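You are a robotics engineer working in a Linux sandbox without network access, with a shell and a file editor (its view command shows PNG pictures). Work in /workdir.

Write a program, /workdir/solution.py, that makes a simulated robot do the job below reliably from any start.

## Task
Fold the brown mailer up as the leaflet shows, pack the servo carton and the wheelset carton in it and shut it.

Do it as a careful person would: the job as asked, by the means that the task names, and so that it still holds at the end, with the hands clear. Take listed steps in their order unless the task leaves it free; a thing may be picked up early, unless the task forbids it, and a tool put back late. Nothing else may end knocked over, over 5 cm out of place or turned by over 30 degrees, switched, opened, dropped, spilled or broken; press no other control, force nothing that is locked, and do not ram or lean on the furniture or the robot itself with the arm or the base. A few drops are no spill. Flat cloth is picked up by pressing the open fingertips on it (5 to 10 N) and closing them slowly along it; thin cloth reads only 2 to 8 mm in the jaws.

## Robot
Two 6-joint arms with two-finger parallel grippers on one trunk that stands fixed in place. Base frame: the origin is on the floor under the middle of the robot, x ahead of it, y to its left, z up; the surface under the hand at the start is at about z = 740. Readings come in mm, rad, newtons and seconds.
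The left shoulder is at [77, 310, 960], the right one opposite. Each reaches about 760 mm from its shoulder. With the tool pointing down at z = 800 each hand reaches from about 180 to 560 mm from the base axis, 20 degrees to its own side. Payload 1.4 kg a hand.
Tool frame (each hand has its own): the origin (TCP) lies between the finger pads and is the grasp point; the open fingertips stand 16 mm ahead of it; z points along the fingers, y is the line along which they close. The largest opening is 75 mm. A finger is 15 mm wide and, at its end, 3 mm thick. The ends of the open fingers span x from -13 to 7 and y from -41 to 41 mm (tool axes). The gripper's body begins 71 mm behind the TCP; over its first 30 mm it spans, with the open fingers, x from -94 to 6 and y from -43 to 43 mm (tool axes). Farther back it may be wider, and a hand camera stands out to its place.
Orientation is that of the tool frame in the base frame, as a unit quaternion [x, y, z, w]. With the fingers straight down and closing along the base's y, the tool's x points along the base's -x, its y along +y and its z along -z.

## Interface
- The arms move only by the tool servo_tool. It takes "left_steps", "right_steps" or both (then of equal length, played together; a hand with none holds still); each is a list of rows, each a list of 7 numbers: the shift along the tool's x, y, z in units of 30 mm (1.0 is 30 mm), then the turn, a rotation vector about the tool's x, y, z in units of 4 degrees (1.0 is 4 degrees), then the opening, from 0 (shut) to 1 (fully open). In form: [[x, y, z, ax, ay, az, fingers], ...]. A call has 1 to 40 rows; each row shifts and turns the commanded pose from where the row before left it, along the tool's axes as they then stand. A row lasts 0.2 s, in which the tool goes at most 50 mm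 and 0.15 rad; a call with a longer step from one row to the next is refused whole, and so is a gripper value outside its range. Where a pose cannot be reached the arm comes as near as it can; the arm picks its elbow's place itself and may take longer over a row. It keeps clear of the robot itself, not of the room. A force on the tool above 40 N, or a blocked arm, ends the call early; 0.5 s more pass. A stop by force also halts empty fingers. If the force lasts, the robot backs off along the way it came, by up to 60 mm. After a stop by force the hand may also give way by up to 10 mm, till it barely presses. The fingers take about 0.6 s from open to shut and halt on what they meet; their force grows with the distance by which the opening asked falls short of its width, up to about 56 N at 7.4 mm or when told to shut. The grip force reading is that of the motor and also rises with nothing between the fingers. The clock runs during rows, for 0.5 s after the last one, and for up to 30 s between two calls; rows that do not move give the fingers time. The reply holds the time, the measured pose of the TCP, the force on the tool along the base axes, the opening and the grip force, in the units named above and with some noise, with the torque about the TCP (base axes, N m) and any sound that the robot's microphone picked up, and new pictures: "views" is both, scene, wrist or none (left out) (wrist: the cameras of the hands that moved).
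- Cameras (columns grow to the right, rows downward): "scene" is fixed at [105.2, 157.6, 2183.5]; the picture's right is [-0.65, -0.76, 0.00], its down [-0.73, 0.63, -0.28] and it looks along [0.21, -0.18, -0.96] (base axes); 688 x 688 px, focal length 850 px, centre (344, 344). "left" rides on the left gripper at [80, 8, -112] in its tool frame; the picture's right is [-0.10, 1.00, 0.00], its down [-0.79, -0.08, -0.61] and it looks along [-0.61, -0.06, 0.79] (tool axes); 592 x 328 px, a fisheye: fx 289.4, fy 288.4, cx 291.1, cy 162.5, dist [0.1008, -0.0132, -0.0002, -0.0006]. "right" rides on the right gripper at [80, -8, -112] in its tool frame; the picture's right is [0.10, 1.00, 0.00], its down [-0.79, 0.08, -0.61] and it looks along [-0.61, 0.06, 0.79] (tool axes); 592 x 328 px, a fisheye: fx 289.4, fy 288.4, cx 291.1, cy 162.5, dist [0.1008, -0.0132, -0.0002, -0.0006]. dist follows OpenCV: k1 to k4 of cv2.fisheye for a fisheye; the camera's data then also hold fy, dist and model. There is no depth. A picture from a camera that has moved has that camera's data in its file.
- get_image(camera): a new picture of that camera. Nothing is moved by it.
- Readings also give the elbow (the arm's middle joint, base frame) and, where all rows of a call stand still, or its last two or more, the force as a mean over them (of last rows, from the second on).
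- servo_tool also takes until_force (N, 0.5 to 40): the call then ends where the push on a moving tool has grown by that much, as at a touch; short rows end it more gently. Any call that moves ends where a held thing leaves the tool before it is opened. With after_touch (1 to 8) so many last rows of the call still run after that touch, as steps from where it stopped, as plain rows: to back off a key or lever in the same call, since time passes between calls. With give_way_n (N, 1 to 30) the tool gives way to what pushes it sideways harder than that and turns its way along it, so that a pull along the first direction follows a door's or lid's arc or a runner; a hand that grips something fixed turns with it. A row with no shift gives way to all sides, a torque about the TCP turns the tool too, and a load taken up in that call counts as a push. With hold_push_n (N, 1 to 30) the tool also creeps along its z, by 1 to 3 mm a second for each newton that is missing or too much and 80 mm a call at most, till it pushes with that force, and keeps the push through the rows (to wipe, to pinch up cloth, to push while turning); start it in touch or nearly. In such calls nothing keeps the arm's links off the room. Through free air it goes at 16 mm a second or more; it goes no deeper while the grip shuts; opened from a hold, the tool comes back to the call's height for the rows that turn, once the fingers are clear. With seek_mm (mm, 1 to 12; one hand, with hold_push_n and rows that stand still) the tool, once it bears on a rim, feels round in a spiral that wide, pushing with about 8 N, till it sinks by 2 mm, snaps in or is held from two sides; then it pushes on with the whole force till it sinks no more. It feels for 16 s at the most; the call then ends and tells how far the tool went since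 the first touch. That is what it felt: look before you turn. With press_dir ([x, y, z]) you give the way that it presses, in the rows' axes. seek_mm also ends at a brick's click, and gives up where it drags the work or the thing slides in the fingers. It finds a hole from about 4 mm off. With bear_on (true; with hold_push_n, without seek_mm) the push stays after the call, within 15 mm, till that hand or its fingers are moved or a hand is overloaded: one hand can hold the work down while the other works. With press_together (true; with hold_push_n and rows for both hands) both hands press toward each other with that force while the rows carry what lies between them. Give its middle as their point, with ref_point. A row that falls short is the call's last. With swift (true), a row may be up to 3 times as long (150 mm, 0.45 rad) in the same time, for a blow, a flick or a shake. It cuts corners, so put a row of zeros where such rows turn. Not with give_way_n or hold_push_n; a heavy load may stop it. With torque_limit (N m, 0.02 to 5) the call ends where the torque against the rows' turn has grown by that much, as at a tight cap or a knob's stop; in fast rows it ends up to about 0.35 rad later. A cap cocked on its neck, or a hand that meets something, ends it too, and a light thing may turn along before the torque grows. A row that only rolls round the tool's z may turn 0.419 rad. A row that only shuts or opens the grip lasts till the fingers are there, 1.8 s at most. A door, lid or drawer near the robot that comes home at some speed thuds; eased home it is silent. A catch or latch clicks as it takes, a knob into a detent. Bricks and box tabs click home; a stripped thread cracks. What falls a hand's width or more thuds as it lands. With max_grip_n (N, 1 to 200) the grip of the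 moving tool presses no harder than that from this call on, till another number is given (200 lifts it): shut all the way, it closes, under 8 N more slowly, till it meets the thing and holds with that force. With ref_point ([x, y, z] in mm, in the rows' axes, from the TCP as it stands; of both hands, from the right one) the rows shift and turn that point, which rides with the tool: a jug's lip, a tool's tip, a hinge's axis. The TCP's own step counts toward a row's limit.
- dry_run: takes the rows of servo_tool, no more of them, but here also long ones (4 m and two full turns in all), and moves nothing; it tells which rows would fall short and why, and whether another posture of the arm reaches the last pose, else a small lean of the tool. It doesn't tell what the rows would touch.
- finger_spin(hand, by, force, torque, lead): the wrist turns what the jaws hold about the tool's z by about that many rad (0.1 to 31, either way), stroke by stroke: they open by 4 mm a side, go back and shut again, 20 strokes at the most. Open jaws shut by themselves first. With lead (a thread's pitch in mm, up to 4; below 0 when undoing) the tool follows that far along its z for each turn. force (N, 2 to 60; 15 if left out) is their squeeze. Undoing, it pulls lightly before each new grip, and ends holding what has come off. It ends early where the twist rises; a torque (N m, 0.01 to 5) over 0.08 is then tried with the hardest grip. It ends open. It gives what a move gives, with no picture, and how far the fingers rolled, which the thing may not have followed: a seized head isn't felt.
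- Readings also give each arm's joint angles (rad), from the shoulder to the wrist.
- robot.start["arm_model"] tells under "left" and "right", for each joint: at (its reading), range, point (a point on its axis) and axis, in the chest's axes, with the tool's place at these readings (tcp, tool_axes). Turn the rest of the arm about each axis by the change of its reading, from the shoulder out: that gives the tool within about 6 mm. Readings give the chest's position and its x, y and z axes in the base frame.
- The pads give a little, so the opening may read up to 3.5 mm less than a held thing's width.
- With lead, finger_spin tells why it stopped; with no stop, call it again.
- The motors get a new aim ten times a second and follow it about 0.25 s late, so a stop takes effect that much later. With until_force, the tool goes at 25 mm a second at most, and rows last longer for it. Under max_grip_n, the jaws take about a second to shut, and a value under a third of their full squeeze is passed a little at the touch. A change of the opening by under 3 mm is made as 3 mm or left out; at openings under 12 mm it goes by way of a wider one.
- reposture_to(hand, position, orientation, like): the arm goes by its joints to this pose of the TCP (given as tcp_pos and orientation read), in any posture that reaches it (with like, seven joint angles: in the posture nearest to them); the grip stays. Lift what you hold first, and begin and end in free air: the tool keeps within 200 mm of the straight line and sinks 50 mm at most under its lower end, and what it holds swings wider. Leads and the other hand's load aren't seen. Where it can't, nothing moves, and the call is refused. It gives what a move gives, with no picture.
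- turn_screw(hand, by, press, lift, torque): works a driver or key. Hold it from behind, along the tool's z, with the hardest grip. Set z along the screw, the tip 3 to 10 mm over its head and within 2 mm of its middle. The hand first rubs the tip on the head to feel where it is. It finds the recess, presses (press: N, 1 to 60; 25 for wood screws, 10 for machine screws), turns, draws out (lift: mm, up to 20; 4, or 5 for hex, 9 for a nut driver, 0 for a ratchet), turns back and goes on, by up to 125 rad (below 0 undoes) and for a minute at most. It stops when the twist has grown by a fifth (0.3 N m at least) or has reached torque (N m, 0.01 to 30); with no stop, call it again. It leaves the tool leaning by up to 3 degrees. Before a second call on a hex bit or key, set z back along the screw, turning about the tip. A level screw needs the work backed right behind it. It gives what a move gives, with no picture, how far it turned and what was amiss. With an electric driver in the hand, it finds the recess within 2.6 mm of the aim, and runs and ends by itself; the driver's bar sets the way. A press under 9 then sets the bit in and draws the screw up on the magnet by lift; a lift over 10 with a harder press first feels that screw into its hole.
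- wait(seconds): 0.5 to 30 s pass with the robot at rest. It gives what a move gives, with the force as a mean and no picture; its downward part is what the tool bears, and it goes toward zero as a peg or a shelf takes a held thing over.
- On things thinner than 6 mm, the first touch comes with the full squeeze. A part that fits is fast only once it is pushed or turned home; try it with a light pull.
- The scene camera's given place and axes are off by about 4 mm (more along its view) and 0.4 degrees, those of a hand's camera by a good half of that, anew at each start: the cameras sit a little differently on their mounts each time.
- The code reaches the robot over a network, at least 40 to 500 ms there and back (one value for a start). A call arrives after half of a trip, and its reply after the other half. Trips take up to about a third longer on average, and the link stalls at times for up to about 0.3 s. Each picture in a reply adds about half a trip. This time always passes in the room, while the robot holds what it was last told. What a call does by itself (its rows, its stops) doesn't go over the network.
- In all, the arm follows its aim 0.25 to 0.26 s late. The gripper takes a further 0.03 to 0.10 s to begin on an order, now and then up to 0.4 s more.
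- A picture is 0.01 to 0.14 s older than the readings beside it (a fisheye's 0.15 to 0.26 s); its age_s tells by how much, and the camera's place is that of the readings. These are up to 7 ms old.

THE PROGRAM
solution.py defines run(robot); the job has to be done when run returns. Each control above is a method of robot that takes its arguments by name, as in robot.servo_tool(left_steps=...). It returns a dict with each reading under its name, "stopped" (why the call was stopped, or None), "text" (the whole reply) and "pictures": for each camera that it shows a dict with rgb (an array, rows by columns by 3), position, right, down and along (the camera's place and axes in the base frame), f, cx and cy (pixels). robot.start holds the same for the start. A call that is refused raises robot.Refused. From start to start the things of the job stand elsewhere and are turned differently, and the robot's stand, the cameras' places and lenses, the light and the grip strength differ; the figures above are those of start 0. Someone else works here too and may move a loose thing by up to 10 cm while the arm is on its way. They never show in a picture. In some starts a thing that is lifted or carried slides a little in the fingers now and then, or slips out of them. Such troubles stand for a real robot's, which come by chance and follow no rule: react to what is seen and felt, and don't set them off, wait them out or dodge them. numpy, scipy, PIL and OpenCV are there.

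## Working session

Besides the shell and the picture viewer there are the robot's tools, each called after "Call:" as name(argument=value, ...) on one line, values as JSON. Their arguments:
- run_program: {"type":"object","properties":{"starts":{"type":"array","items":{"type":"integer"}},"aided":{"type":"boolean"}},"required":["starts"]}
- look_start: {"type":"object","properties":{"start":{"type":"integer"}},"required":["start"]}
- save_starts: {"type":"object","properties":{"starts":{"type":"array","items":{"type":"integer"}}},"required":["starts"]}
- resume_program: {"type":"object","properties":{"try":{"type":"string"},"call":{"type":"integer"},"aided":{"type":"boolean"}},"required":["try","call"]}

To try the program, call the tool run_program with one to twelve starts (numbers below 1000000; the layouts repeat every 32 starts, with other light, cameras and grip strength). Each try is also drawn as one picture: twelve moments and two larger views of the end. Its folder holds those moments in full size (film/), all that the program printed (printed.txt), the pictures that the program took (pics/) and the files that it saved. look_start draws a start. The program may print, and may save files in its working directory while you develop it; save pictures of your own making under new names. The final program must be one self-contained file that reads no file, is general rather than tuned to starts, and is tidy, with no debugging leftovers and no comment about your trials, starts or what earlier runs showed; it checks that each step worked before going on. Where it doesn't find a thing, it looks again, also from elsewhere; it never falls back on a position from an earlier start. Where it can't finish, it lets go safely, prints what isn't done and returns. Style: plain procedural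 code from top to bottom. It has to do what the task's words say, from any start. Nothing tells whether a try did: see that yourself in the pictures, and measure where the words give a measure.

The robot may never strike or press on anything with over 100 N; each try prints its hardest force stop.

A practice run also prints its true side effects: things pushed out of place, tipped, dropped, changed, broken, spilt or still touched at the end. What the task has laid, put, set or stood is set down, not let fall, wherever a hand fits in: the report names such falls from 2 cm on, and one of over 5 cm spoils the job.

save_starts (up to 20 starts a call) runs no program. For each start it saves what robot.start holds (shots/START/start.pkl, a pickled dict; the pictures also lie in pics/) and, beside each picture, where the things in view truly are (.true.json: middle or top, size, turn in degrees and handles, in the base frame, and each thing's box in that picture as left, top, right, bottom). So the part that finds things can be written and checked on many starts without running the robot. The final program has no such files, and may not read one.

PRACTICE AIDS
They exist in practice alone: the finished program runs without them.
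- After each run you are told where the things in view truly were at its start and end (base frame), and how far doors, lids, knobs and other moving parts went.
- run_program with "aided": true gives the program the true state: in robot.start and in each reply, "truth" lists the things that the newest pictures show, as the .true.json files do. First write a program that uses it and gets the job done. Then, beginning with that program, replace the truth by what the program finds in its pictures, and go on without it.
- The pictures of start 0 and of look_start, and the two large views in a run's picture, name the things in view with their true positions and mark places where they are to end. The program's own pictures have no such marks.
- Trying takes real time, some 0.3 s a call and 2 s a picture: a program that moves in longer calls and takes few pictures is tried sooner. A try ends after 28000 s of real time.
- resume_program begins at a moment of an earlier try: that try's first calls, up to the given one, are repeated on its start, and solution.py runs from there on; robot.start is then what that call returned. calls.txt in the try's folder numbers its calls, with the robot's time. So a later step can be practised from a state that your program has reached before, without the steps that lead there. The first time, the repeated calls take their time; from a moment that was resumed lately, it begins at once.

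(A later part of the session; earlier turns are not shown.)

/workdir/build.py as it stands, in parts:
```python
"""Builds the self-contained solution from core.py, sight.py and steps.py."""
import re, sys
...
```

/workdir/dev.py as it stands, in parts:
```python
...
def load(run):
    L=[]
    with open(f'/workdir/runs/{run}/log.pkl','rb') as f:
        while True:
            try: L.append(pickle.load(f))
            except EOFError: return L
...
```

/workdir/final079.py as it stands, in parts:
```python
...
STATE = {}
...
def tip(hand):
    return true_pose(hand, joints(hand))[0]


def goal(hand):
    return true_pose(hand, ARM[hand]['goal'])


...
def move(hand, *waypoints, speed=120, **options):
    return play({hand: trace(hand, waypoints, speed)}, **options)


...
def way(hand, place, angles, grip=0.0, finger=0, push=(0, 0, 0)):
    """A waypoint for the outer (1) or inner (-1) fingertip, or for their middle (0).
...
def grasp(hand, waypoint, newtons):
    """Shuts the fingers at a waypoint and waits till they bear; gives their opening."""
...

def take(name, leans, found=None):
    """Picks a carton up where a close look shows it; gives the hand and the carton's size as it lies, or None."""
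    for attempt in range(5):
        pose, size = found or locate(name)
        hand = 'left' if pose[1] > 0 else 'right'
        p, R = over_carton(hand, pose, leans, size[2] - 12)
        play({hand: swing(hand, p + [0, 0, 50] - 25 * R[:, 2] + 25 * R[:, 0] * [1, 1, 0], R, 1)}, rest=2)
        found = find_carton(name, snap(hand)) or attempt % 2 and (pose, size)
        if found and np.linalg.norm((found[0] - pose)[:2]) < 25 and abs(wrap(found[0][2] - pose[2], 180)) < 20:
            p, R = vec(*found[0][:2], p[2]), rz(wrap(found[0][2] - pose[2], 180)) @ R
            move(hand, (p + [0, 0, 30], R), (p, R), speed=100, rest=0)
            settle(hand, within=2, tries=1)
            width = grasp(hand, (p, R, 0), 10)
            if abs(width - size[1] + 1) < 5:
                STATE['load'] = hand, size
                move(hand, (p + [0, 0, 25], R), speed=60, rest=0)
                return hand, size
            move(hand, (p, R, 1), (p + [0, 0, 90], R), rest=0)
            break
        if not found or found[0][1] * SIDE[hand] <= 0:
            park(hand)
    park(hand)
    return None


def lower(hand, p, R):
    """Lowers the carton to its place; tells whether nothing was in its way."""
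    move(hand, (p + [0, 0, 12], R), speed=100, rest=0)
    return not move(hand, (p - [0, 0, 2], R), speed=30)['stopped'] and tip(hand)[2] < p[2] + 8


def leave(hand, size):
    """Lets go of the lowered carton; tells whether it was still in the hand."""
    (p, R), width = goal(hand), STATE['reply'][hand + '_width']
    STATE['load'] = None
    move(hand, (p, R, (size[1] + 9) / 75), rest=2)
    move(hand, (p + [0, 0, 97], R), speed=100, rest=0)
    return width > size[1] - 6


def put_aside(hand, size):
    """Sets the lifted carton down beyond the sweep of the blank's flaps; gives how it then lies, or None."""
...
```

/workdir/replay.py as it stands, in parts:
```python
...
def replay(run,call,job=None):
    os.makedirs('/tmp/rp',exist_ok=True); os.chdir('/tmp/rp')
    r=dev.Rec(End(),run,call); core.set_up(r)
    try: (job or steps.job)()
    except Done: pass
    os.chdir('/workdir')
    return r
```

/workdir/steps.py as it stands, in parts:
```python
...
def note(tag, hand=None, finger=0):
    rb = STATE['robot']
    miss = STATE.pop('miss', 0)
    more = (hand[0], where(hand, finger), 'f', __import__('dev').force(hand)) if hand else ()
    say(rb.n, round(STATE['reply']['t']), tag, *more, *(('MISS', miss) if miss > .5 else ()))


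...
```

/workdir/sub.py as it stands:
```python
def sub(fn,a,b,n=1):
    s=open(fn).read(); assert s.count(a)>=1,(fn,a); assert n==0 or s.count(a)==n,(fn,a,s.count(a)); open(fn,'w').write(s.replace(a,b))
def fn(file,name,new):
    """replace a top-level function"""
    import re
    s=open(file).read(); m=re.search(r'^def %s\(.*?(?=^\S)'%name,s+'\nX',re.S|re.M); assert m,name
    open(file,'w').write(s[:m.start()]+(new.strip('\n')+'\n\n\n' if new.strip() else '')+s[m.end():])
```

View /workdir/v/a.png

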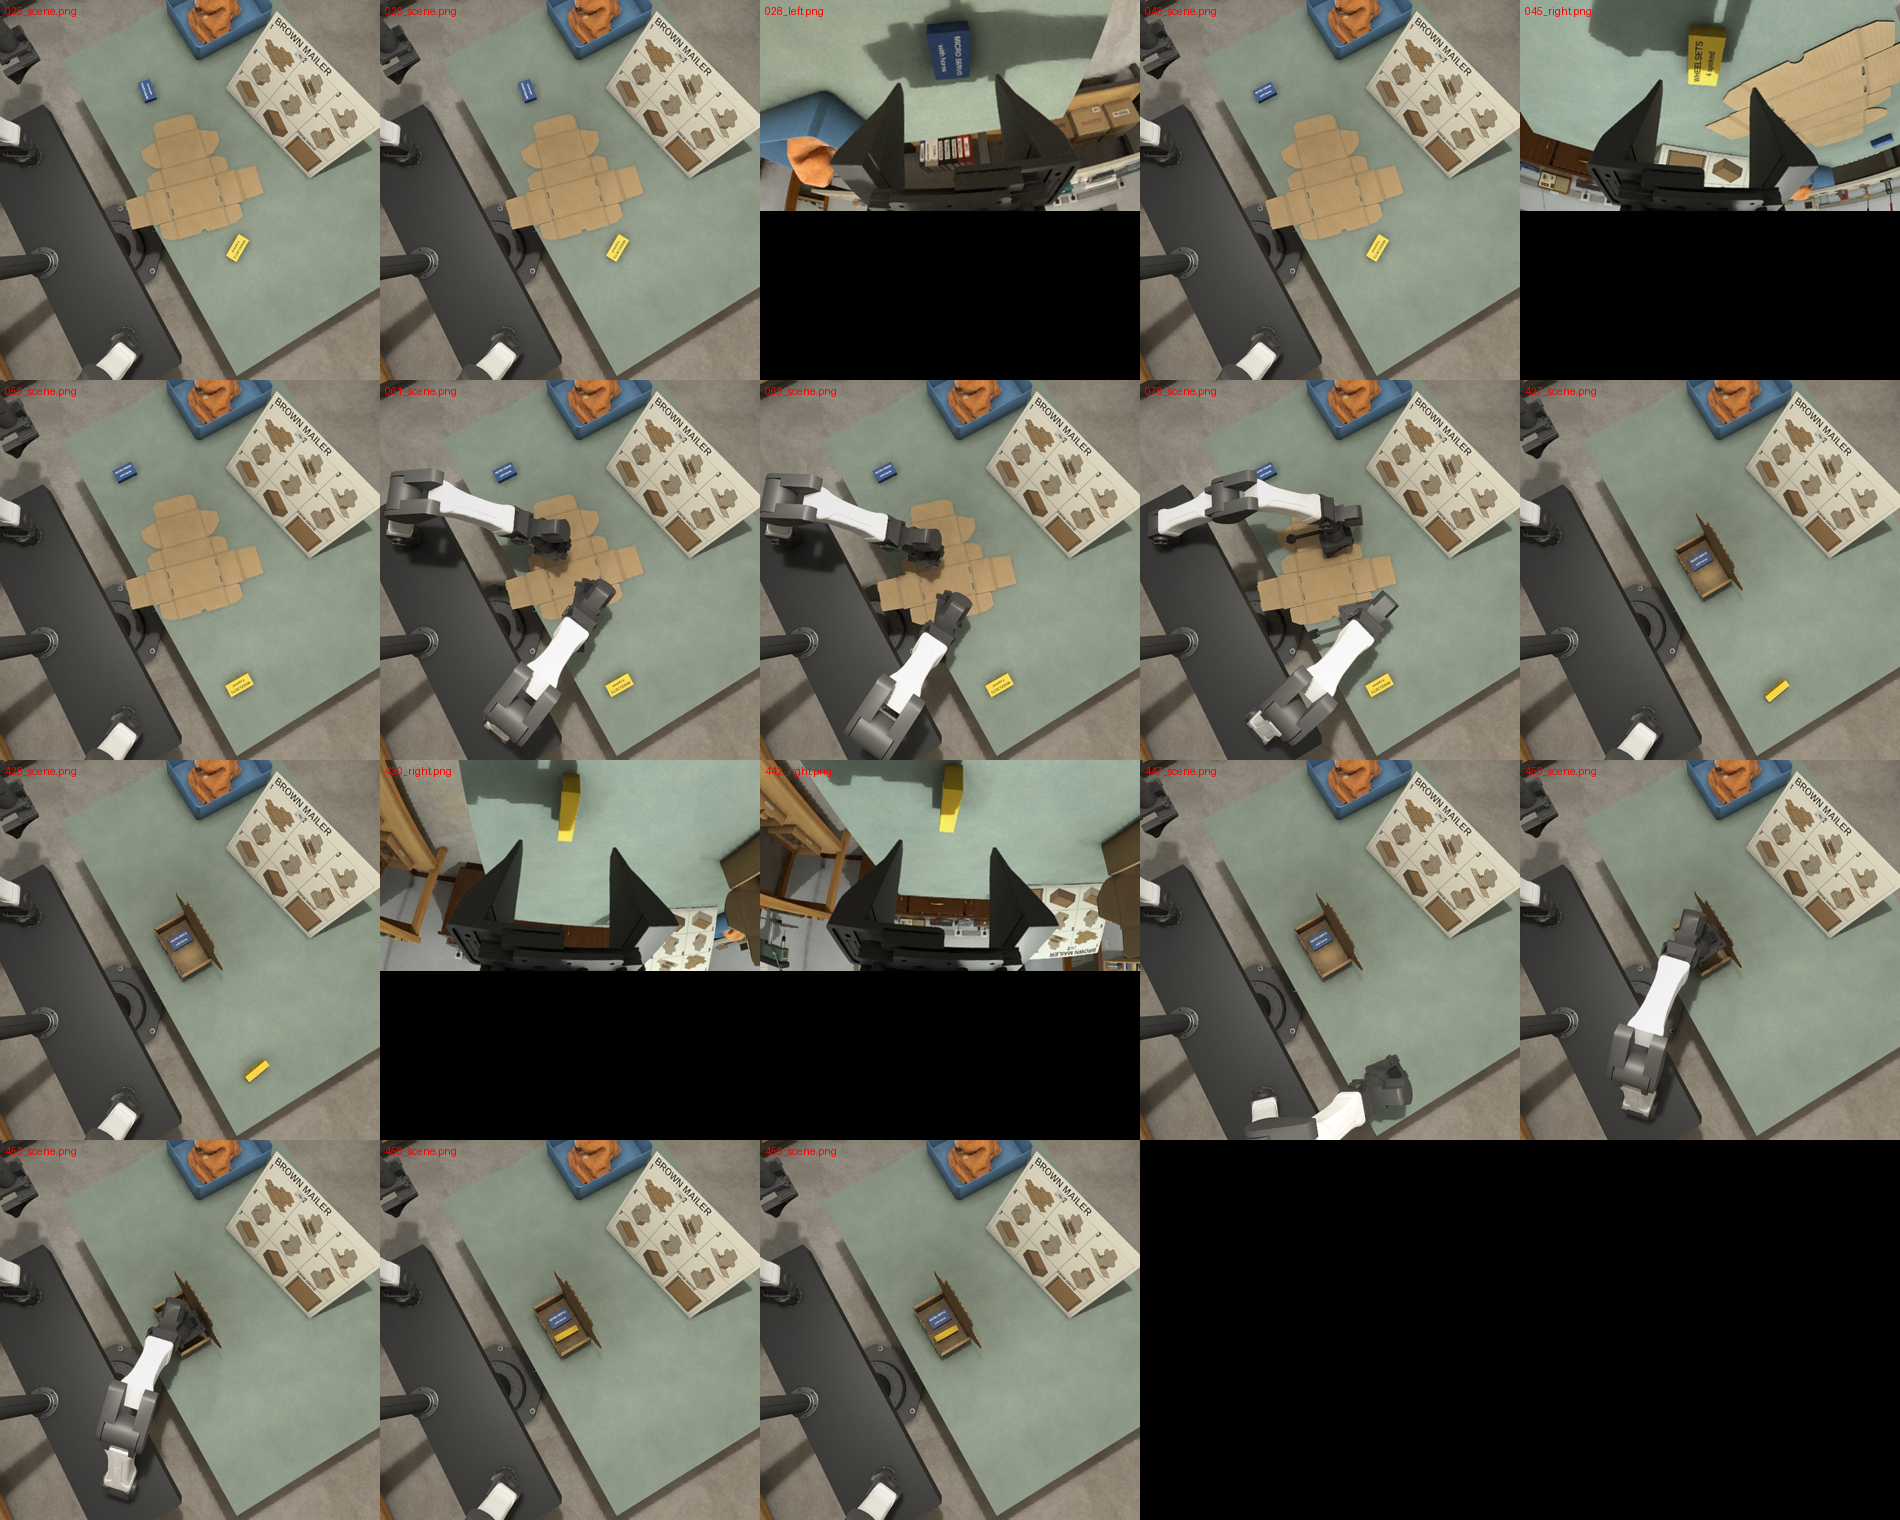

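```bash
cd /workdir && python3 -c "
from PIL import Image, ImageDraw
import glob,os
ps=[p for p in sorted(glob.glob('runs/078_start4011/pics/*.png')) if 380<int(os.path.basename(p)[:3])<431][:20]
W=Image.new('RGB',(5*380,(len(ps)+4)//5*380))
for k,p in enumerate(ps):
    im=Image.open(p).convert('RGB'); im.thumbnail((380,380)); ImageDraw.Draw(im).text((5,5),os.path.basename(p),fill='red'); W.paste(im,(k%5*380,k//5*380))
W.save('v/a.png')
"; sed -n 385,405p runs/078_start4011/calls.txt | tr '\n' ';'; grep -h "took\|hover\|put \|left the" runs/07[2-7]*/notes.txt | cut -c1-150 | head -150
```

```text
385 740.2 s servo_tool;386 741.3 s servo_tool;387 743.5 s servo_tool;388 746.5 s servo_tool;389 746.6 s get_image;390 746.8 s get_image;391 749.9 s servo_tool;392 750.0 s get_image;393 751.7 s servo_tool;394 752.6 s servo_tool;395 758.2 s servo_tool;396 759.4 s servo_tool;397 760.4 s servo_tool;398 761.2 s servo_tool;399 762.6 s servo_tool;400 764.0 s servo_tool;401 765.5 s servo_tool;402 768.5 s servo_tool;403 771.5 s servo_tool;404 771.6 s get_image;405 773.3 s servo_tool;18 89 hover [347.6 219.3  80.4] [345.3 221.1  80. ]
21 97 took 43.2 6.8
25 105 put 43.2 l [-180.5  383.     7.7] f [ 0.7 -0.4  0.9]
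31 117 hover [ 393.9 -410.6   71.7] [ 389.6 -409.3   72.1]
34 126 took 37.5 7.4
38 134 put 37.5 r [196.  324.5   5.5] f [0.3 0.2 1.8]
351 807 hover [400. 400.   0.] [397.1 404.6  -0. ]
354 815 took 42.8 10.4
362 828 put 42.8 l [ 4.  29.9 13. ] f [ 0.3  0.  -0.4]
370 845 hover [ 400. -400.    0.] [ 393.2 -394.1  179.7]
373 854 took 37.5 7.5
380 865 put 37.5 r [-0.4 27.3 11. ] f [ 1.4 -0.4 -2.3]
!! stopped 513 stopped in row 4 (right hand): the held thing left the tool; the commanded pose is now the measured one
18 86 hover [485.2 306.9 -27. ] [482.3 306.1 -26.9]
21 93 took 43.4 7.4
25 100 put 43.4 l [-310.4  228.3    6.1] f [ 0.6  0.2 -0.3]
31 112 hover [ 490.  -320.5  -40.6] [ 488.6 -318.8  -41.8]
34 120 took 37.4 7.9
38 126 put 37.5 r [207.6 380.7   7.7] f [ 1.2 -0.6 -2.5]
358 769 hover [400. 400.   0.] [395.5 399.5  -0.1]
364 784 took 0.1 0.1
370 794 hover [407.4 476.6   1.3] [404.7 474.2   0.3]
373 801 took 43.5 6.4
377 807 put 43.5 l [-32.6 404.1   5.5] f [ 0.7 -0.1 -0.5]
382 818 hover [400. 400.   0.] [395.  399.3   0.3]
385 826 took 43.0 13.3
393 838 put 43.0 l [ 3.9 27.  11. ] f [ 0.3 -0.4  0.3]
401 854 hover [ 400. -400.    0.] [ 389.5 -397.6  180.1]
404 862 took 37.5 8.4
412 874 put 37.5 r [ 2.9 30.2 10.6] f [-0.8 -0.3  2.3]
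!! stopped 544 stopped in row 4 (right hand): the held thing left the tool; the commanded pose is now the measured one
18 84 hover [434.3 381.6  50.6] [431.2 381.1  51.2]
21 92 took 43.3 6.9
25 99 put 43.3 l [-205.6  238.6    7.9] f [ 0.8  1.  -2.1]
31 113 hover [ 494.1 -269.3  -25.7] [ 493.1 -268.1  -26.1]
34 124 took 0.0 7.4
39 137 hover [ 577.  -225.2  -58. ] [ 577.7 -227.4  -58. ]
42 145 took 37.3 9.5
46 153 put 37.3 r [240.4 421.8   4.4] f [ 0.5 -0.2  0.3]
358 795 hover [400. 400.   0.] [390. 398.  -0.]
361 803 took 43.0 10.9
369 816 put 43.0 l [ 2.7 29.1 13.1] f [ 1.1 -0.2 -1.3]
377 832 hover [ 400. -400.    0.] [ 388.4 -398.5    0.1]
380 840 took 37.4 6.9
388 852 put 37.4 r [ 3.9 27.7  9.8] f [ 0.3 -0.1 -0. ]
18 80 hover [362.6 328.8  40.1] [360.8 327.3  41.3]
21 87 took 43.3 7.0
25 93 put 43.3 l [256.6 241.2  10.3] f [ 1.2 -0.8 -3.3]
31 106 hover [ 465.4 -274.4  -78.3] [ 466.3 -275.3  -77.5]
34 113 took 37.6 6.6
38 120 put 37.6 r [-247.1  382.4    7.6] f [ 0.4  0.1 -1. ]
354 688 hover [400. 400.   0.] [388.  398.   -0.5]
357 695 took 43.3 7.6
365 705 put 43.3 l [ 2.5 27.9 10.3] f [ 0.7 -0.3 -0.3]
373 719 hover [ 400. -400.    0.] 0
377 725 hover [ 394.1 -402.     0.5] [ 394.1 -402.     0.5]
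380 733 took 37.4 7.7
388 743 put 37.4 r [ 3.4 29.7 10.7] f [ 0.9 -0.2 -1. ]
!! stopped 525 stopped in row 4 (right hand): the held thing left the tool; the commanded pose is now the measured one
18 83 hover [466.9 231.5 -17.5] [462.6 230.4 -16.2]
21 91 took 43.3 6.3
25 98 put 43.3 l [ 44.  550.1   8.9] f [ 1.6  0.1 -3.1]
31 108 hover [ 436.7 -486.8  -23.6] [ 437.3 -485.8  -23.7]
34 116 took 37.4 7.6
38 122 put 37.4 r [-20.6 244.3   7.4] f [ 1.2  0.6 -2.5]
357 756 hover [400. 400.   0.] [389.9 398.   -0.2]
360 764 took 42.6 9.9
367 774 put 42.6 l [ 1.4 26.6 13.4] f [ 1.5 -0.6 -2.6]
375 790 hover [ 400. -400.    0.] [ 393.5 -396.7   -1.3]
378 798 took 37.2 7.3
386 809 put 37.2 r [ 5.8 27.7 14.1] f [ 1.6 -0.3 -2.5]
!! stopped 518 stopped in row 4 (right hand): the held thing left the tool; the commanded pose is now the measured one
18 87 hover [462.8 213.   70.6] [459.9 214.7  70.7]
21 95 took 43.3 6.2
25 102 put 43.3 l [-386.2  271.6    8.6] f [ 0.7  0.2 -0.7]
31 116 hover [ 484.1 -433.    82.1] [ 485.1 -435.4   83.5]
34 125 took 37.1 12.2
38 134 put 37.1 r [186.  292.7   5.8] f [ 0.2 -0.2 -0.8]
348 783 hover [400. 400.   0.] [393.7 402.5  -0.3]
351 791 took 43.3 12.7
359 804 put 43.3 l [ 2.8 26.6 11.9] f [ 0.5 -0.2 -1.1]
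367 820 hover [ 400. -400.    0.] [ 390.4 -399.5  179.8]
370 829 took 37.4 8.0
378 842 put 37.4 r [ 3.  26.9 11.9] f [ 1.4 -0.3 -2. ]
!! stopped 549 stopped in row 4 (right hand): the held thing left the tool; the commanded pose is now the measured one
18 89 hover [347.6 219.3  80.4] [345.3 221.1  80. ]
21 97 took 43.2 6.8
25 105 put 43.2 l [-180.5  383.     7.7] f [ 0.7 -0.4  0.9]
31 117 hover [ 393.9 -410.6   71.7] [ 389.6 -409.3   72.1]
34 126 took 37.5 7.4
38 134 put 37.5 r [196.  324.5   5.5] f [0.3 0.2 1.8]
351 807 hover [400. 400.   0.] [397.1 404.6  -0. ]
354 815 took 42.8 10.4
362 828 put 42.8 l [ 4.  29.9 13. ] f [ 0.3  0.  -0.4]
370 845 hover [ 400. -400.    0.] [ 393.2 -394.1  179.7]
373 854 took 37.5 7.5
380 865 put 37.5 r [-0.4 27.3 11. ] f [ 1.4 -0.4 -2.3]
!! stopped 513 stopped in row 4 (right hand): the held thing left the tool; the commanded pose is now the measured one
18 83 hover [442.7 225.5  -4.7] [437.7 224.7  -4.4]
21 90 took 43.2 7.7
25 96 put 43.2 l [214.6 432.8   7.4] f [ 0.9 -0.2 -1.3]
31 107 hover [ 438.7 -358.9  -38.4] [ 435.5 -358.9  -38.5]
34 115 took 37.5 7.0
38 121 put 37.5 r [-134.6  284.6    6.6] f [ 0.9  0.8 -2.1]
366 753 hover [400. 400.   0.] [390.2 398.5  -0. ]
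369 760 took 43.2 6.7
377 771 put 43.2 l [ 4.6 26.7 13.1] f [ 0.9 -0.4 -0.7]
385 785 hover [ 400. -400.    0.] [ 389.5 -398.3   -0.3]
388 793 took 37.3 5.9
396 804 put 37.3 r [ 5.  26.5 14.6] f [ 1.4 -0.5 -1.9]
!! stopped 536 stopped in row 4 (right hand): the held thing left the tool; the commanded pose is now the measured one
18 82 hover [403.9 258.7  42.9] [399.3 258.6  44.1]
21 90 took 43.2 6.8
25 96 put 43.2 l [128.6 517.   11.5] f [ 2.4 -0.2 -5.1]
31 106 hover [ 441.3 -389.3  -35.5] [ 439.9 -389.1  -35.3]
34 113 took 37.1 11.1
38 119 put 37.1 r [-134.9  235.9    6.5] f [ 0.5  0.5 -1.4]
363 717 hover [400. 400.   0.] [395.  396.6  -0.1]
366 724 took 42.6 11.8
374 734 put 42.6 l [ 5.2 27.  14.8] f [ 1.4 -0.7 -2.3]
382 749 hover [ 400. -400.    0.] [ 395.5 -398.1  179.9]
385 757 took 37.6 7.3
393 768 put 37.4 r [-5.8 35.3  7. ] f [ 1.5 -0.7 -0.3]
18 81 hover [434.3 275.2   4.8] [428.  273.8   4.6]
21 88 took 43.4 6.4
25 94 put 43.4 l [166.  445.2   9.1] f [ 1.1 -0.3 -2.5]
31 106 hover [ 410.7 -417.6   87.7] [ 410.3 -418.8  269.1]
34 114 took 37.2 10.2
38 121 put 37.2 r [-141.9  294.8    6.8] f [ 0.4 -0.2 -0.1]
351 720 hover [400. 400.   0.] [391.4 398.4   0. ]
354 728 took 43.0 10.2
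361 737 put 43.0 l [ 2.2 28.1 14.6] f [ 0.8 -0.3 -1.7]
369 752 hover [ 400. -400.    0.] [ 392.4 -399.9  180.2]
372 759 took 37.2 6.3
380 770 put 37.2 r [ 3.6 28.9 13.5] f [ 0.9 -0.6 -1.2]
18 79 hover [491.5 256.6 -20.3] [488.6 255.8 -19.9]
21 85 took 43.4 6.4
25 91 put 43.4 l [-157.3  422.2    7.3] f [ 1.1  0.6 -2.1]
31 102 hover [ 534.9 -373.2   -8.6] [ 531.3 -374.    -7.7]
34 109 took 37.4 8.2
38 114 put 37.4 r [  9.5 358.8   3.5] f [-0.1 -0.1  1.4]
362 688 hover [400. 400.   0.] [394.4 397.1  -0. ]
365 695 took 43.4 7.9
373 704 put 43.4 l [-2.7 32.1  9. ] f [ 0.8 -0.   0.8]
381 718 hover [ 400. -400.    0.] [ 396.2 -399.1   -0.4]
384 725 took 37.2 6.8
392 734 put 37.2 r [ 3.5 28.9 13.6] f [ 1.2 -0.4 -1.5]
18 88 hover [473.9 379.   45.6] [473.2 378.3  45.4]
21 97 took 43.1 6.7
25 104 put 43.4 l [ 72.7 296.2   8.2] f [ 1.2 -0.2 -2.1]
```

View /workdir/v/a.png

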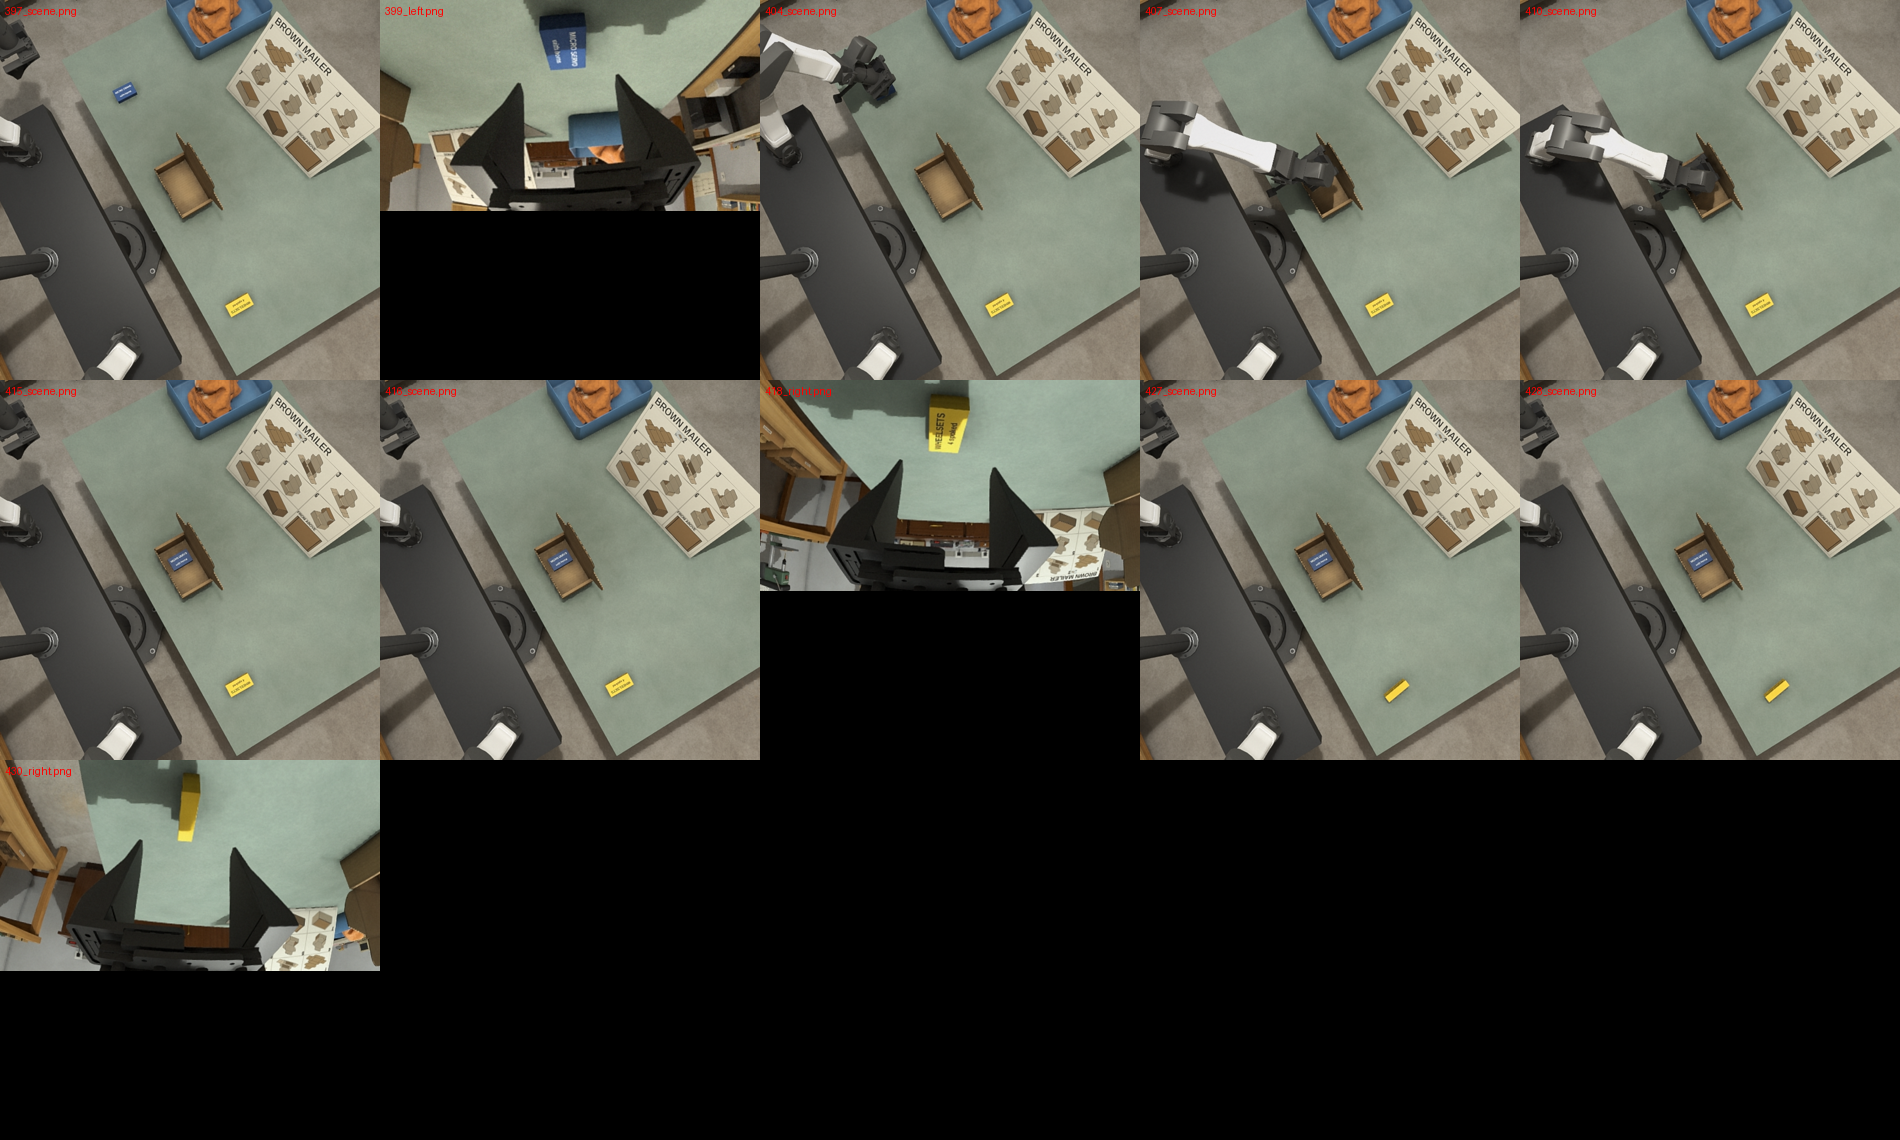

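```bash
cd /workdir && for r in runs/0[4-7]*/; do f=$r/notes.txt; [ -f $f ] || continue; if grep -q "took [0-9]\.\|took [12][0-9]\.\|took [5-7][0-9]\|put [0-9]\.\|put [12][0-9]\." $f; then echo "== $r"; grep -n -B3 -A3 "took [0-9]\.\|took [12][0-9]\.\|took [5-7][0-9]\|put [0-9]\.\|put [12][0-9]\." $f | grep "took\|put \|hover\|stopped\|>>" | cut -c1-150; fi; done | head -170
```

```text
== runs/051_start19/
4-21 86 took 43.5 6.6
5-25 94 put 43.5 l [316.7 259.2   7.5] f [ 0.9 -0.7 -1.8]
6-33 104 hover [ 372.6 -366.8   62. ] [ 371.3 -367.9   60.8]
7:36 114 took 0.0 9.1
8-41 124 hover [ 382.5 -291.3   62. ] [ 378.2 -292.9   61.4]
9-44 132 took 37.0 10.4
10-48 139 put 37.0 r [-277.8  274.4   10.3] f [ 1.   1.7 -4.6]
== runs/051_start25/
357-569 1040 hover [ 312.2 -269.3  -24.7] [ 310.7 -266.5  -25.5]
358-   >> 570 ["right hand out of reach, approached as far as the arm can: row 1 (row 1: the arm would meet the robot's body; short by 9.0 mm and 0.01
359-   >> 571 ["right hand out of reach, approached as far as the arm can: row 1 (row 1: the arm would meet the robot's body; short by 14.0 mm and 0.0
360:572 1048 took 0.0 0.0
363-578 1058 hover [ 312.  -269.4  -25.1] [ 309.8 -266.3  -25.7]
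364-   >> 579 ["right hand out of reach, approached as far as the arm can: row 1 (row 1: the arm would meet the robot's body; short by 6.0 mm and 0.01
365-   >> 580 ["right hand out of reach, approached as far as the arm can: row 1 (row 1: the arm would meet the robot's body; short by 17.0 mm and 0.0
366:581 1066 took 0.3 0.1
369-587 1076 hover [ 312.  -269.5  -25.1] [ 309.8 -266.2  -25.7]
370-   >> 588 ["right hand out of reach, approached as far as the arm can: row 1 (row 1: the arm would meet the robot's body; short by 8.0 mm and 0.01
371-   >> 589 ["right hand out of reach, approached as far as the arm can: row 1 (row 1: the arm would meet the robot's body; short by 15.0 mm and 0.0
372:590 1085 took 0.0 11.6
375-596 1094 hover [ 312.  -269.1  -24.6] [ 309.1 -266.2  -25.6]
376-   >> 597 ["right hand out of reach, approached as far as the arm can: row 1 (row 1: the arm would meet the robot's body; short by 4.0 mm and 0.01
377-   >> 598 ["right hand out of reach, approached as far as the arm can: row 1 (row 1: the arm would meet the robot's body; short by 17.0 mm and 0.0
378:599 1103 took 0.6 0.0
381-605 1113 hover [ 312.1 -269.3  -24.7] [ 310.2 -266.2  -25.6]
382-   >> 606 ["right hand out of reach, approached as far as the arm can: row 1 (row 1: the arm would meet the robot's body; short by 6.0 mm and 0.01
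383-   >> 607 ["right hand out of reach, approached as far as the arm can: row 1 (row 1: the arm would meet the robot's body; short by 18.0 mm and 0.0
384:608 1121 took 0.0 0.1
== runs/052_start19/
3-18 76 hover [381.9 304.9 -81.9] [376.5 307.7 -83.5] MISS 21.7
4:21 86 took 0.2 0.1
5-26 97 hover [332.1 390.1 -80.3] [327.1 389.9 -81.5]
6-29 105 took 43.3 8.1
7-33 113 put 43.3 l [317.4 257.9   9.1] f [ 0.2 -0.  -0.1]
== runs/055_start19/
3-18 76 hover [381.9 304.9 -81.9] [376.5 307.7 -83.5] MISS 21.7
4:21 86 took 0.2 0.1
5-26 97 hover [332.1 390.1 -80.3] [327.1 389.9 -81.5]
6-29 105 took 43.3 8.1
7-33 113 put 43.3 l [317.4 257.9   9.1] f [ 0.2 -0.  -0.1]
== runs/056_start11/
4-21 86 took 43.6 7.3
5-25 94 put 43.6 l [410.3 140.3   5.5] f [ 0.3 -0.4  0.3]
6-31 103 hover [ 473.2 -243.7   28.4] [ 475.9 -247.5   28.9]
7:34 114 took 0.0 0.0
8-39 122 hover [ 374.1 -256.    31.4] [ 375.5 -260.    30.9]
9-42 131 took 36.7 12.4
10-46 137 put 36.7 r [-365.3   51.    10.9] f [ 0.3  1.2 -3.9]
== runs/056_start21/
257-384 707 hover [400. 400.   0.] [392.8 399.5  -0.5]
258:387 716 took 0.6 0.1
259-392 724 hover [364.7 321.8  -1.2] [364.4 321.4  -1.1]
260-395 731 took 43.2 6.2
261-399 735 put 43.2 l [ -3.  392.4   9.4] f [ 1.7  0.2 -3.4]
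== runs/063_start13/
26-21 87 took 43.1 10.5
27-25 93 put 43.1 l [-189.1 -417.4    8. ] f [-0.9  0.1 -0.9]
28-31 104 hover [ 497.7 -422.1  -16.3] [ 494.9 -421.8  -15.9]
29:37 117 took 0.6 0.1
30-42 126 hover [ 537.9 -483.   -13.9] [ 534.3 -483.3  -15.8]
31-45 134 took 37.2 11.6
32-49 139 put 37.2 r [ 195.3 -282.     8.5] f [-1.5 -1.1 -3.4]
== runs/063_start21/
25-18 80 hover [479.7 262.5  41.6] [480.2 260.8  43.7]
26:21 89 took 0.0 41.7
27-26 100 hover [479.5 348.6  41.6] [480.9 347.4  43.8]
28-29 106 took 42.8 13.4
29-33 112 put 42.8 l [ 508.2 -103.6    7.5] f [ 0.1 -1.  -1.7]
== runs/064_start21/
25-18 80 hover [479.7 262.5  41.6] [480.2 260.8  43.7]
26:21 89 took 0.0 41.7
27-26 100 hover [479.5 348.6  41.6] [480.9 347.4  43.8]
28-29 106 took 42.8 13.4
29-33 112 put 42.8 l [ 508.2 -103.6    7.5] f [ 0.1 -1.  -1.7]
== runs/069_start21/
25-18 80 hover [479.7 262.5  41.6] [480.2 260.8  43.7]
26:21 89 took 0.0 41.7
27-26 100 hover [479.5 348.6  41.6] [480.9 347.4  43.8]
28-29 106 took 42.8 13.4
29-33 112 put 42.8 l [ 508.2 -103.6    7.5] f [ 0.1 -1.  -1.7]
== runs/072_start3/
178-358 769 hover [400. 400.   0.] [395.5 399.5  -0.1]
179:364 784 took 0.1 0.1
180-370 794 hover [407.4 476.6   1.3] [404.7 474.2   0.3]
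181-373 801 took 43.5 6.4
182-377 807 put 43.5 l [-32.6 404.1   5.5] f [ 0.7 -0.1 -0.5]
== runs/072_start4/
26-21 92 took 43.3 6.9
27-25 99 put 43.3 l [-205.6  238.6    7.9] f [ 0.8  1.  -2.1]
28-31 113 hover [ 494.1 -269.3  -25.7] [ 493.1 -268.1  -26.1]
29:34 124 took 0.0 7.4
30-39 137 hover [ 577.  -225.2  -58. ] [ 577.7 -227.4  -58. ]
31-42 145 took 37.3 9.5
32-46 153 put 37.3 r [240.4 421.8   4.4] f [ 0.5 -0.2  0.3]
== runs/077_start19/
190:366 769 put 0.0 l [ 0.9 27.8  8.5] f [ 0.8  0.  -0.9]
== runs/077_start24/
207-382 789 hover [400. 400.   0.] [389.6 401.    0. ]
208:388 802 took 0.8 0.0
209-394 812 hover [483.9 446.3  -1.2] [477.  446.   -0.2]
210-397 820 took 43.2 6.8
211-401 825 put 43.2 l [-11.1 395.8   7. ] f [ 1.1  0.1 -1.7]
```

```bash
cd /workdir && sed -n 180,202p runs/077_start19/notes.txt | cut -c1-170; python3 - <<'E'
import dev,numpy as np
L=dev.load('077_start19')
for n in range(352,368):
    name,kw,r=L[n]
    print(n,name,len(kw.get('left_steps',[])),round(r['t'],1),r['left_tcp_pos'],r['left_width'],r['left_grip_force'],r['stopped'],[l for l in r['text'].split('\n') if 'heard' in l])
print()
for run,a,b in (('072_start3',358,366),('077_start24',382,390),('072_start4',31,36)):
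    L=dev.load(run)
    for n in range(a,b):
        name,kw,r=L[n]; h='left' if 'left_steps' in kw else 'right'
        t=[x['centre'] for x in r.get('truth') or [] if 'carton' in x['name']]
        print(n,name,h,len(kw.get(h+'_steps',[])),round(r['t'],1),r[h+'_tcp_pos'],r[h+'_width'],r[h+'_grip_force'],r['stopped'],t)
E
```

```text
340 716 palm 27 w 13.5 gf 0.7 F 32 r [23.4 89.   8.9] f [  2.6   0.3 -19.8]
341 720 palm 8 w 13.7 gf 0.3 F 15 r [31.1 85.3 19. ] f [  3.5  -0.8 -10.7]
342 723 palm 4 w 8.9 gf 33.2 F 4 r [30.9 86.  18.7] f [  5.1  -1.4 -10.5]
352 look [424.5   1.6   1.8] err [-4.5  4.6  0.8] cost -42122 wrong 0 [1217, 241, 190] l=1 | 
354 747 hover [400. 400.   0.] [396.5 399.6  -0.4]
357 755 took 43.3 7.2
!! stopped 358 stopped in row 3 (left hand): the held thing left the tool; the commanded pose is now the measured one
360 look [424.5   1.6   1.8] err [-4.5  4.6  0.8] cost -42240 wrong 0 [] l=1 | BW=89.4 FW=90.0 LFE=89.5 LIW=92.0 LOW=89.6 LWT=87.3
363 look [424.2   1.1   2.1] err [-4.8  4.1  1.1] cost -23328 wrong 0 [] l=1 | BW=89.4 FW=90.0 LFE=89.5 LIW=92.0 LOW=89.6 LWT=87.3 RFE=89.5 RIW=90.7 RWT=88.7
366 look [424.7   1.1   1.9] err [-4.3  4.1  0.9] cost -24639 wrong 0 [] l=1 | BW=89.4 FW=90.0 LFE=89.5 LIW=92.0 LOW=89.6 LWT=87.3 RBE=89.5 RFE=89.5 RIW=90.7 ROW=89.6 RWT
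366 769 put 0.0 l [ 0.9 27.8  8.5] f [ 0.8  0.  -0.9]
regain left True [-1.4  1.5 -2.4]
regained [-0.7  2.2 -2. ]
372 look [424.7   1.7   1.9] err [-4.3  4.7  0.9] cost -42143 wrong 0 [] l=1 | 
packed scene [array([-14.7, 396.9])]
packed left []
380 800 hover [400.5 404.1  -0.4] [396.3 402.7  -0.4]
383 807 took 43.1 9.8
387 812 put 43.1 l [-11.1 399.4   9.5] f [ 0.8  0.1 -1.7]
392 822 hover [400. 400.   0.] [394.3 399.9   0. ]
395 830 took 43.3 6.3
397 look [424.7   1.4   1.9] err [-4.3  4.4  0.9] cost -42202 wrong 0 [] l=1 | BW=89.4 FW=90.0 LFE=89.5 LIW=92.0 LOW=89.6 LWT=87.3
400 look [424.7   1.4   1.9] err [-4.3  4.4  0.9] cost -22093 wrong 0 [] l=1 | BW=89.4 FW=90.0 LFE=89.5 LIW=92.0 LOW=89.6 LWT=87.3 RFE=89.5 RIW=90.7 RWT=88.7Traceback (most recent call last):
  File "<stdin>", line 5, in <module>
KeyError: 't'
```

```bash
cd /workdir && cat replay.py; cat setrun.sh; cat sub.py
```

```text
"""Replays a logged run offline up to a call: python3 -i replay.py run call"""
import sys,os,dev,core,steps,numpy as np
class Done(Exception): pass
class End:
    start={'t':1}
    class Refused(Exception): pass
    def __getattr__(s,n):
        raise Done()
def replay(run,call,job=None):
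    os.makedirs('/tmp/rp',exist_ok=True); os.chdir('/tmp/rp')
    r=dev.Rec(End(),run,call); core.set_up(r)
    try: (job or steps.job)()
    except Done: pass
    os.chdir('/workdir')
    return r
#!/bin/bash
# setrun.sh [run call [function to stop at]] : writes the dev wrapper
if [ -n "$1" ]; then A="robot,'$1',$2,'$4'"; else A="robot"; fi
cat > /workdir/solution.py <<G
import sys; sys.path.insert(0,'/workdir')
import steps
from dev import Rec
class End(Exception): pass
def end(*a,**k): raise End()
def run(robot):
    if '$3': setattr(steps,'$3',end)
    try: steps.run(Rec($A) if hasattr(robot,'dry_run') else robot)
    except End: pass
G
def sub(fn,a,b,n=1):
    s=open(fn).read(); assert s.count(a)>=1,(fn,a); assert n==0 or s.count(a)==n,(fn,a,s.count(a)); open(fn,'w').write(s.replace(a,b))
def fn(file,name,new):
    """replace a top-level function"""
    import re
    s=open(file).read(); m=re.search(r'^def %s\(.*?(?=^\S)'%name,s+'\nX',re.S|re.M); assert m,name
    open(file,'w').write(s[:m.start()]+(new.strip('\n')+'\n\n\n' if new.strip() else '')+s[m.end():])
```

```bash
cd /workdir && cat > dz.py <<'E'
import sys,os,dev,core,steps078 as steps,numpy as np,inspect,replay
orig=steps.settle
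def settle(*h,**k):
    who=inspect.stack()[1].function
    if who=='take': a=core.tip(h[0])-core.goal(h[0])[0]
    orig(*h,**k)
    if who=='take': print(run,core.STATE['robot'].n,a,core.tip(h[0])-core.goal(h[0])[0],flush=True)
steps.settle=settle
run=sys.argv[1]
os.makedirs('/tmp/rp'+run,exist_ok=True); os.chdir('/tmp/rp'+run)
r=dev.Rec(replay.End(),run,440)
try: steps.run(r)
except replay.Done: pass
E
nproc; for s in 17 19 20 22 23 24; do python3 dz.py 077_start$s > /tmp/dz$s.txt 2>&1 & done; wait; cat /tmp/dz*.txt
```

```text
2
077_start17 20 [-4.3  0.5 -0.5] [2.7 0.6 0.5]
077_start17 37 [-4.8  0.8  1.2] [ 2.8 -0.  -0.1]
077_start17 367 [-6.7 -1.6 -5.2] [6.7 1.  2. ]
077_start17 386 [-10.7   2.1  -2.5] [ 5.7 -1.3  2.6]
077_start19 20 [-7.1  1.2 -1. ] [ 6.6 -0.8  0.6]
077_start19 33 [-7.1 -0.6 -1. ] [ 3.3  1.2 -0.9]
077_start19 356 [-7.4 -2.5 -4.8] [3.5 1.4 1.9]
077_start19 382 [-6.9 -2.5 -3.2] [4.6 2.1 1.1]
077_start19 394 [-6.3 -1.4 -4.3] [1.7 0.6 1.7]
077_start19 413 [-8.6  2.  -4.2] [ 4.5 -1.1  1.6]
077_start20 20 [-5.7 -2.1 -1.7] [ 1.8 -0.4 -0.4]
077_start20 33 [-4.   0.7 -0.3] [-0.2  0.7 -1.7]
077_start20 342 [-9.7 -3.7 -5.9] [5.  2.  2.6]
077_start20 361 [-6.8  0.3 -4.6] [ 4.6 -3.2  2.4]
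077_start22 20 [-5.4  0.3  1.5] [2.5 0.1 0. ]
077_start22 33 [-6.9 -1.  -2.2] [ 0.4 -0.9 -0.9]
077_start22 365 [-8.  -1.9 -2.4] [2.4 1.  0.9]
077_start22 384 [-8.2  2.3 -3.3] [ 4.3 -1.9  0.7]
077_start23 20 [-3.5 -1.7  2.7] [ 3.4  2.  -0.4]
077_start23 33 [-4.3  2.5 -0.7] [4.2 0.7 0.5]
077_start23 362 [-7.4 -1.  -2.6] [ 1.5 -0.6 -0.3]
077_start23 381 [-6.7  1.8 -3.8] [ 1.7 -1.2 -0.3]
077_start24 20 [-9.3 -0.8 -3.4] [ 5.2 -0.1  1.9]
077_start24 33 [-4.7  1.4 -1.3] [ 1.9 -0.3 -1.3]
077_start24 384 [-9.2 -3.5 -5. ] [4.9 1.2 2.3]
077_start24 396 [-4.2 -1.6 -0.3] [2.8 1.3 0.3]
077_start24 408 [-7.6 -2.8 -4. ] [4.3 1.  1.7]
077_start24 427 [-8.8  2.8 -4. ] [ 7.1 -1.3  3.9]
```

```bash
cd /workdir && python3 - <<'E'
from sub import *
sub('steps.py', '''def take(name, leans, found=None):''', '''def holds(hand, size):
    """Whether the fingers are as far apart as the carton is wide."""
    return abs(STATE['reply'][hand + '_width'] - size[1] + 1) < 5


def take(name, leans, found=None):''')
sub('steps.py', '''            settle(hand, within=2, tries=1)
            width = grasp(hand, (p, R, 0), 10)
            note('took %.1f %.1f' % (width, STATE['reply'][hand + '_grip_force']))
            if abs(width - size[1] + 1) < 5:
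                STATE['load'] = hand, size
                move(hand, (p + [0, 0, 25], R), speed=60, rest=0)
                return hand, size
            move(hand, (p, R, 1), (p + [0, 0, 90], R), rest=0)
            break
''', '''            note('down %s' % (tip(hand) - p))
            if tip(hand)[2] < p[2] + 6:
                settle(hand, within=2, tries=1)
                grasp(hand, (p, R, 0), 10)
            note('took %.1f %.1f' % (STATE['reply'][hand + '_width'], STATE['reply'][hand + '_grip_force']))
            if holds(hand, size):
                move(hand, (p + [0, 0, 25], R), speed=60, rest=0)
            if holds(hand, size):
                STATE['load'] = hand, size
                return hand, size
            move(hand, (*goal(hand), 1), (p + [0, 0, 90], R), rest=0)
            break
''')
fn('steps.py','lower','''
def lower(hand, p, R):
    """Lowers the carton, unless it has slipped out; tells whether nothing as high as a wall was in its way."""
    if not holds(*STATE['load']):
        return True
    move(hand, (p + [0, 0, 12], R), speed=100, rest=0)
    return not move(hand, (p - [0, 0, 2], R), speed=30)['stopped'] and tip(hand)[2] < p[2] + 28
''')
fn('steps.py','leave','''
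def leave(hand, size):
    """Lets go of the lowered carton; tells whether it was still in the hand."""
    (p, R), kept = goal(hand), holds(hand, size)
    note('put %.1f' % STATE['reply'][hand + '_width'], hand)
    STATE['load'] = None
    move(hand, (p, R, (size[1] + 9) / 75), rest=2)
    move(hand, (p + [0, 0, 97], R), speed=100, rest=0)
    return kept
''')
E
python3 build.py && python3 -c "import solution" && diff final079.py solution.py; cp solution.py final080.py; sed -n '74p;558p;712p;777p;1212p' solution.py; grep -n "'the mailer is not folded" solution.py
```

```text
1269a1270,1274
> def holds(hand, size):
>     """Whether the fingers are as far apart as the carton is wide."""
>     return abs(STATE['reply'][hand + '_width'] - size[1] + 1) < 5
> 
> 
1281,1284c1286,1289
<             settle(hand, within=2, tries=1)
<             width = grasp(hand, (p, R, 0), 10)
<             if abs(width - size[1] + 1) < 5:
<                 STATE['load'] = hand, size
---
>             if tip(hand)[2] < p[2] + 6:
>                 settle(hand, within=2, tries=1)
>                 grasp(hand, (p, R, 0), 10)
>             if holds(hand, size):
1285a1291,1292
>             if holds(hand, size):
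>                 STATE['load'] = hand, size
1287c1294
<             move(hand, (p, R, 1), (p + [0, 0, 90], R), rest=0)
---
>             move(hand, (*goal(hand), 1), (p + [0, 0, 90], R), rest=0)
1296c1303,1305
<     """Lowers the carton to its place; tells whether nothing was in its way."""
---
>     """Lowers the carton, unless it has slipped out; tells whether nothing as high as a wall was in its way."""
>     if not holds(*STATE['load']):
>         return True
1298c1307
<     return not move(hand, (p - [0, 0, 2], R), speed=30)['stopped'] and tip(hand)[2] < p[2] + 8
---
>     return not move(hand, (p - [0, 0, 2], R), speed=30)['stopped'] and tip(hand)[2] < p[2] + 28
1303c1312
<     (p, R), width = goal(hand), STATE['reply'][hand + '_width']
---
>     (p, R), kept = goal(hand), holds(hand, size)
1307c1316
<     return width > size[1] - 6
---
>     return kept
    STATE.update(robot=robot, reply=robot.start, heard=[], latched=False, load=None, folds={}, meant={}, loose={}, scene_fix=np.zeros(6))
    outlines = [np.float32(c[:, 0, ::-1] * 1.5 + [100, -700]) for c in cv2.findContours(mask, cv2.RETR_EXTERNAL, cv2.CHAIN_APPROX_NONE)[0]]
            fits[k] = min([fit_mailer(view, start, folds, loose) for start in starts] + [fits[k]], key=lambda fit: fit['cost'] + fit['wrong'])
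            for yaw, head, tilt, height in ((-40, 0, 0, 130), (-130, -40, 25, 100), (-20, -130, 35, 90), (60, -40, 30, 100), (-70, 30, 35, 110)):
            move(hand, on_side_wall(hand, lean, grip, push, 2.5), speed=40, rest=9 if push > 20 and not grip else 4, max_grip_n=newtons)
1615:    undone = ['the mailer is not folded up', *(f'the {name} is not packed' for name in CARTONS), 'the lid is not shut']
```

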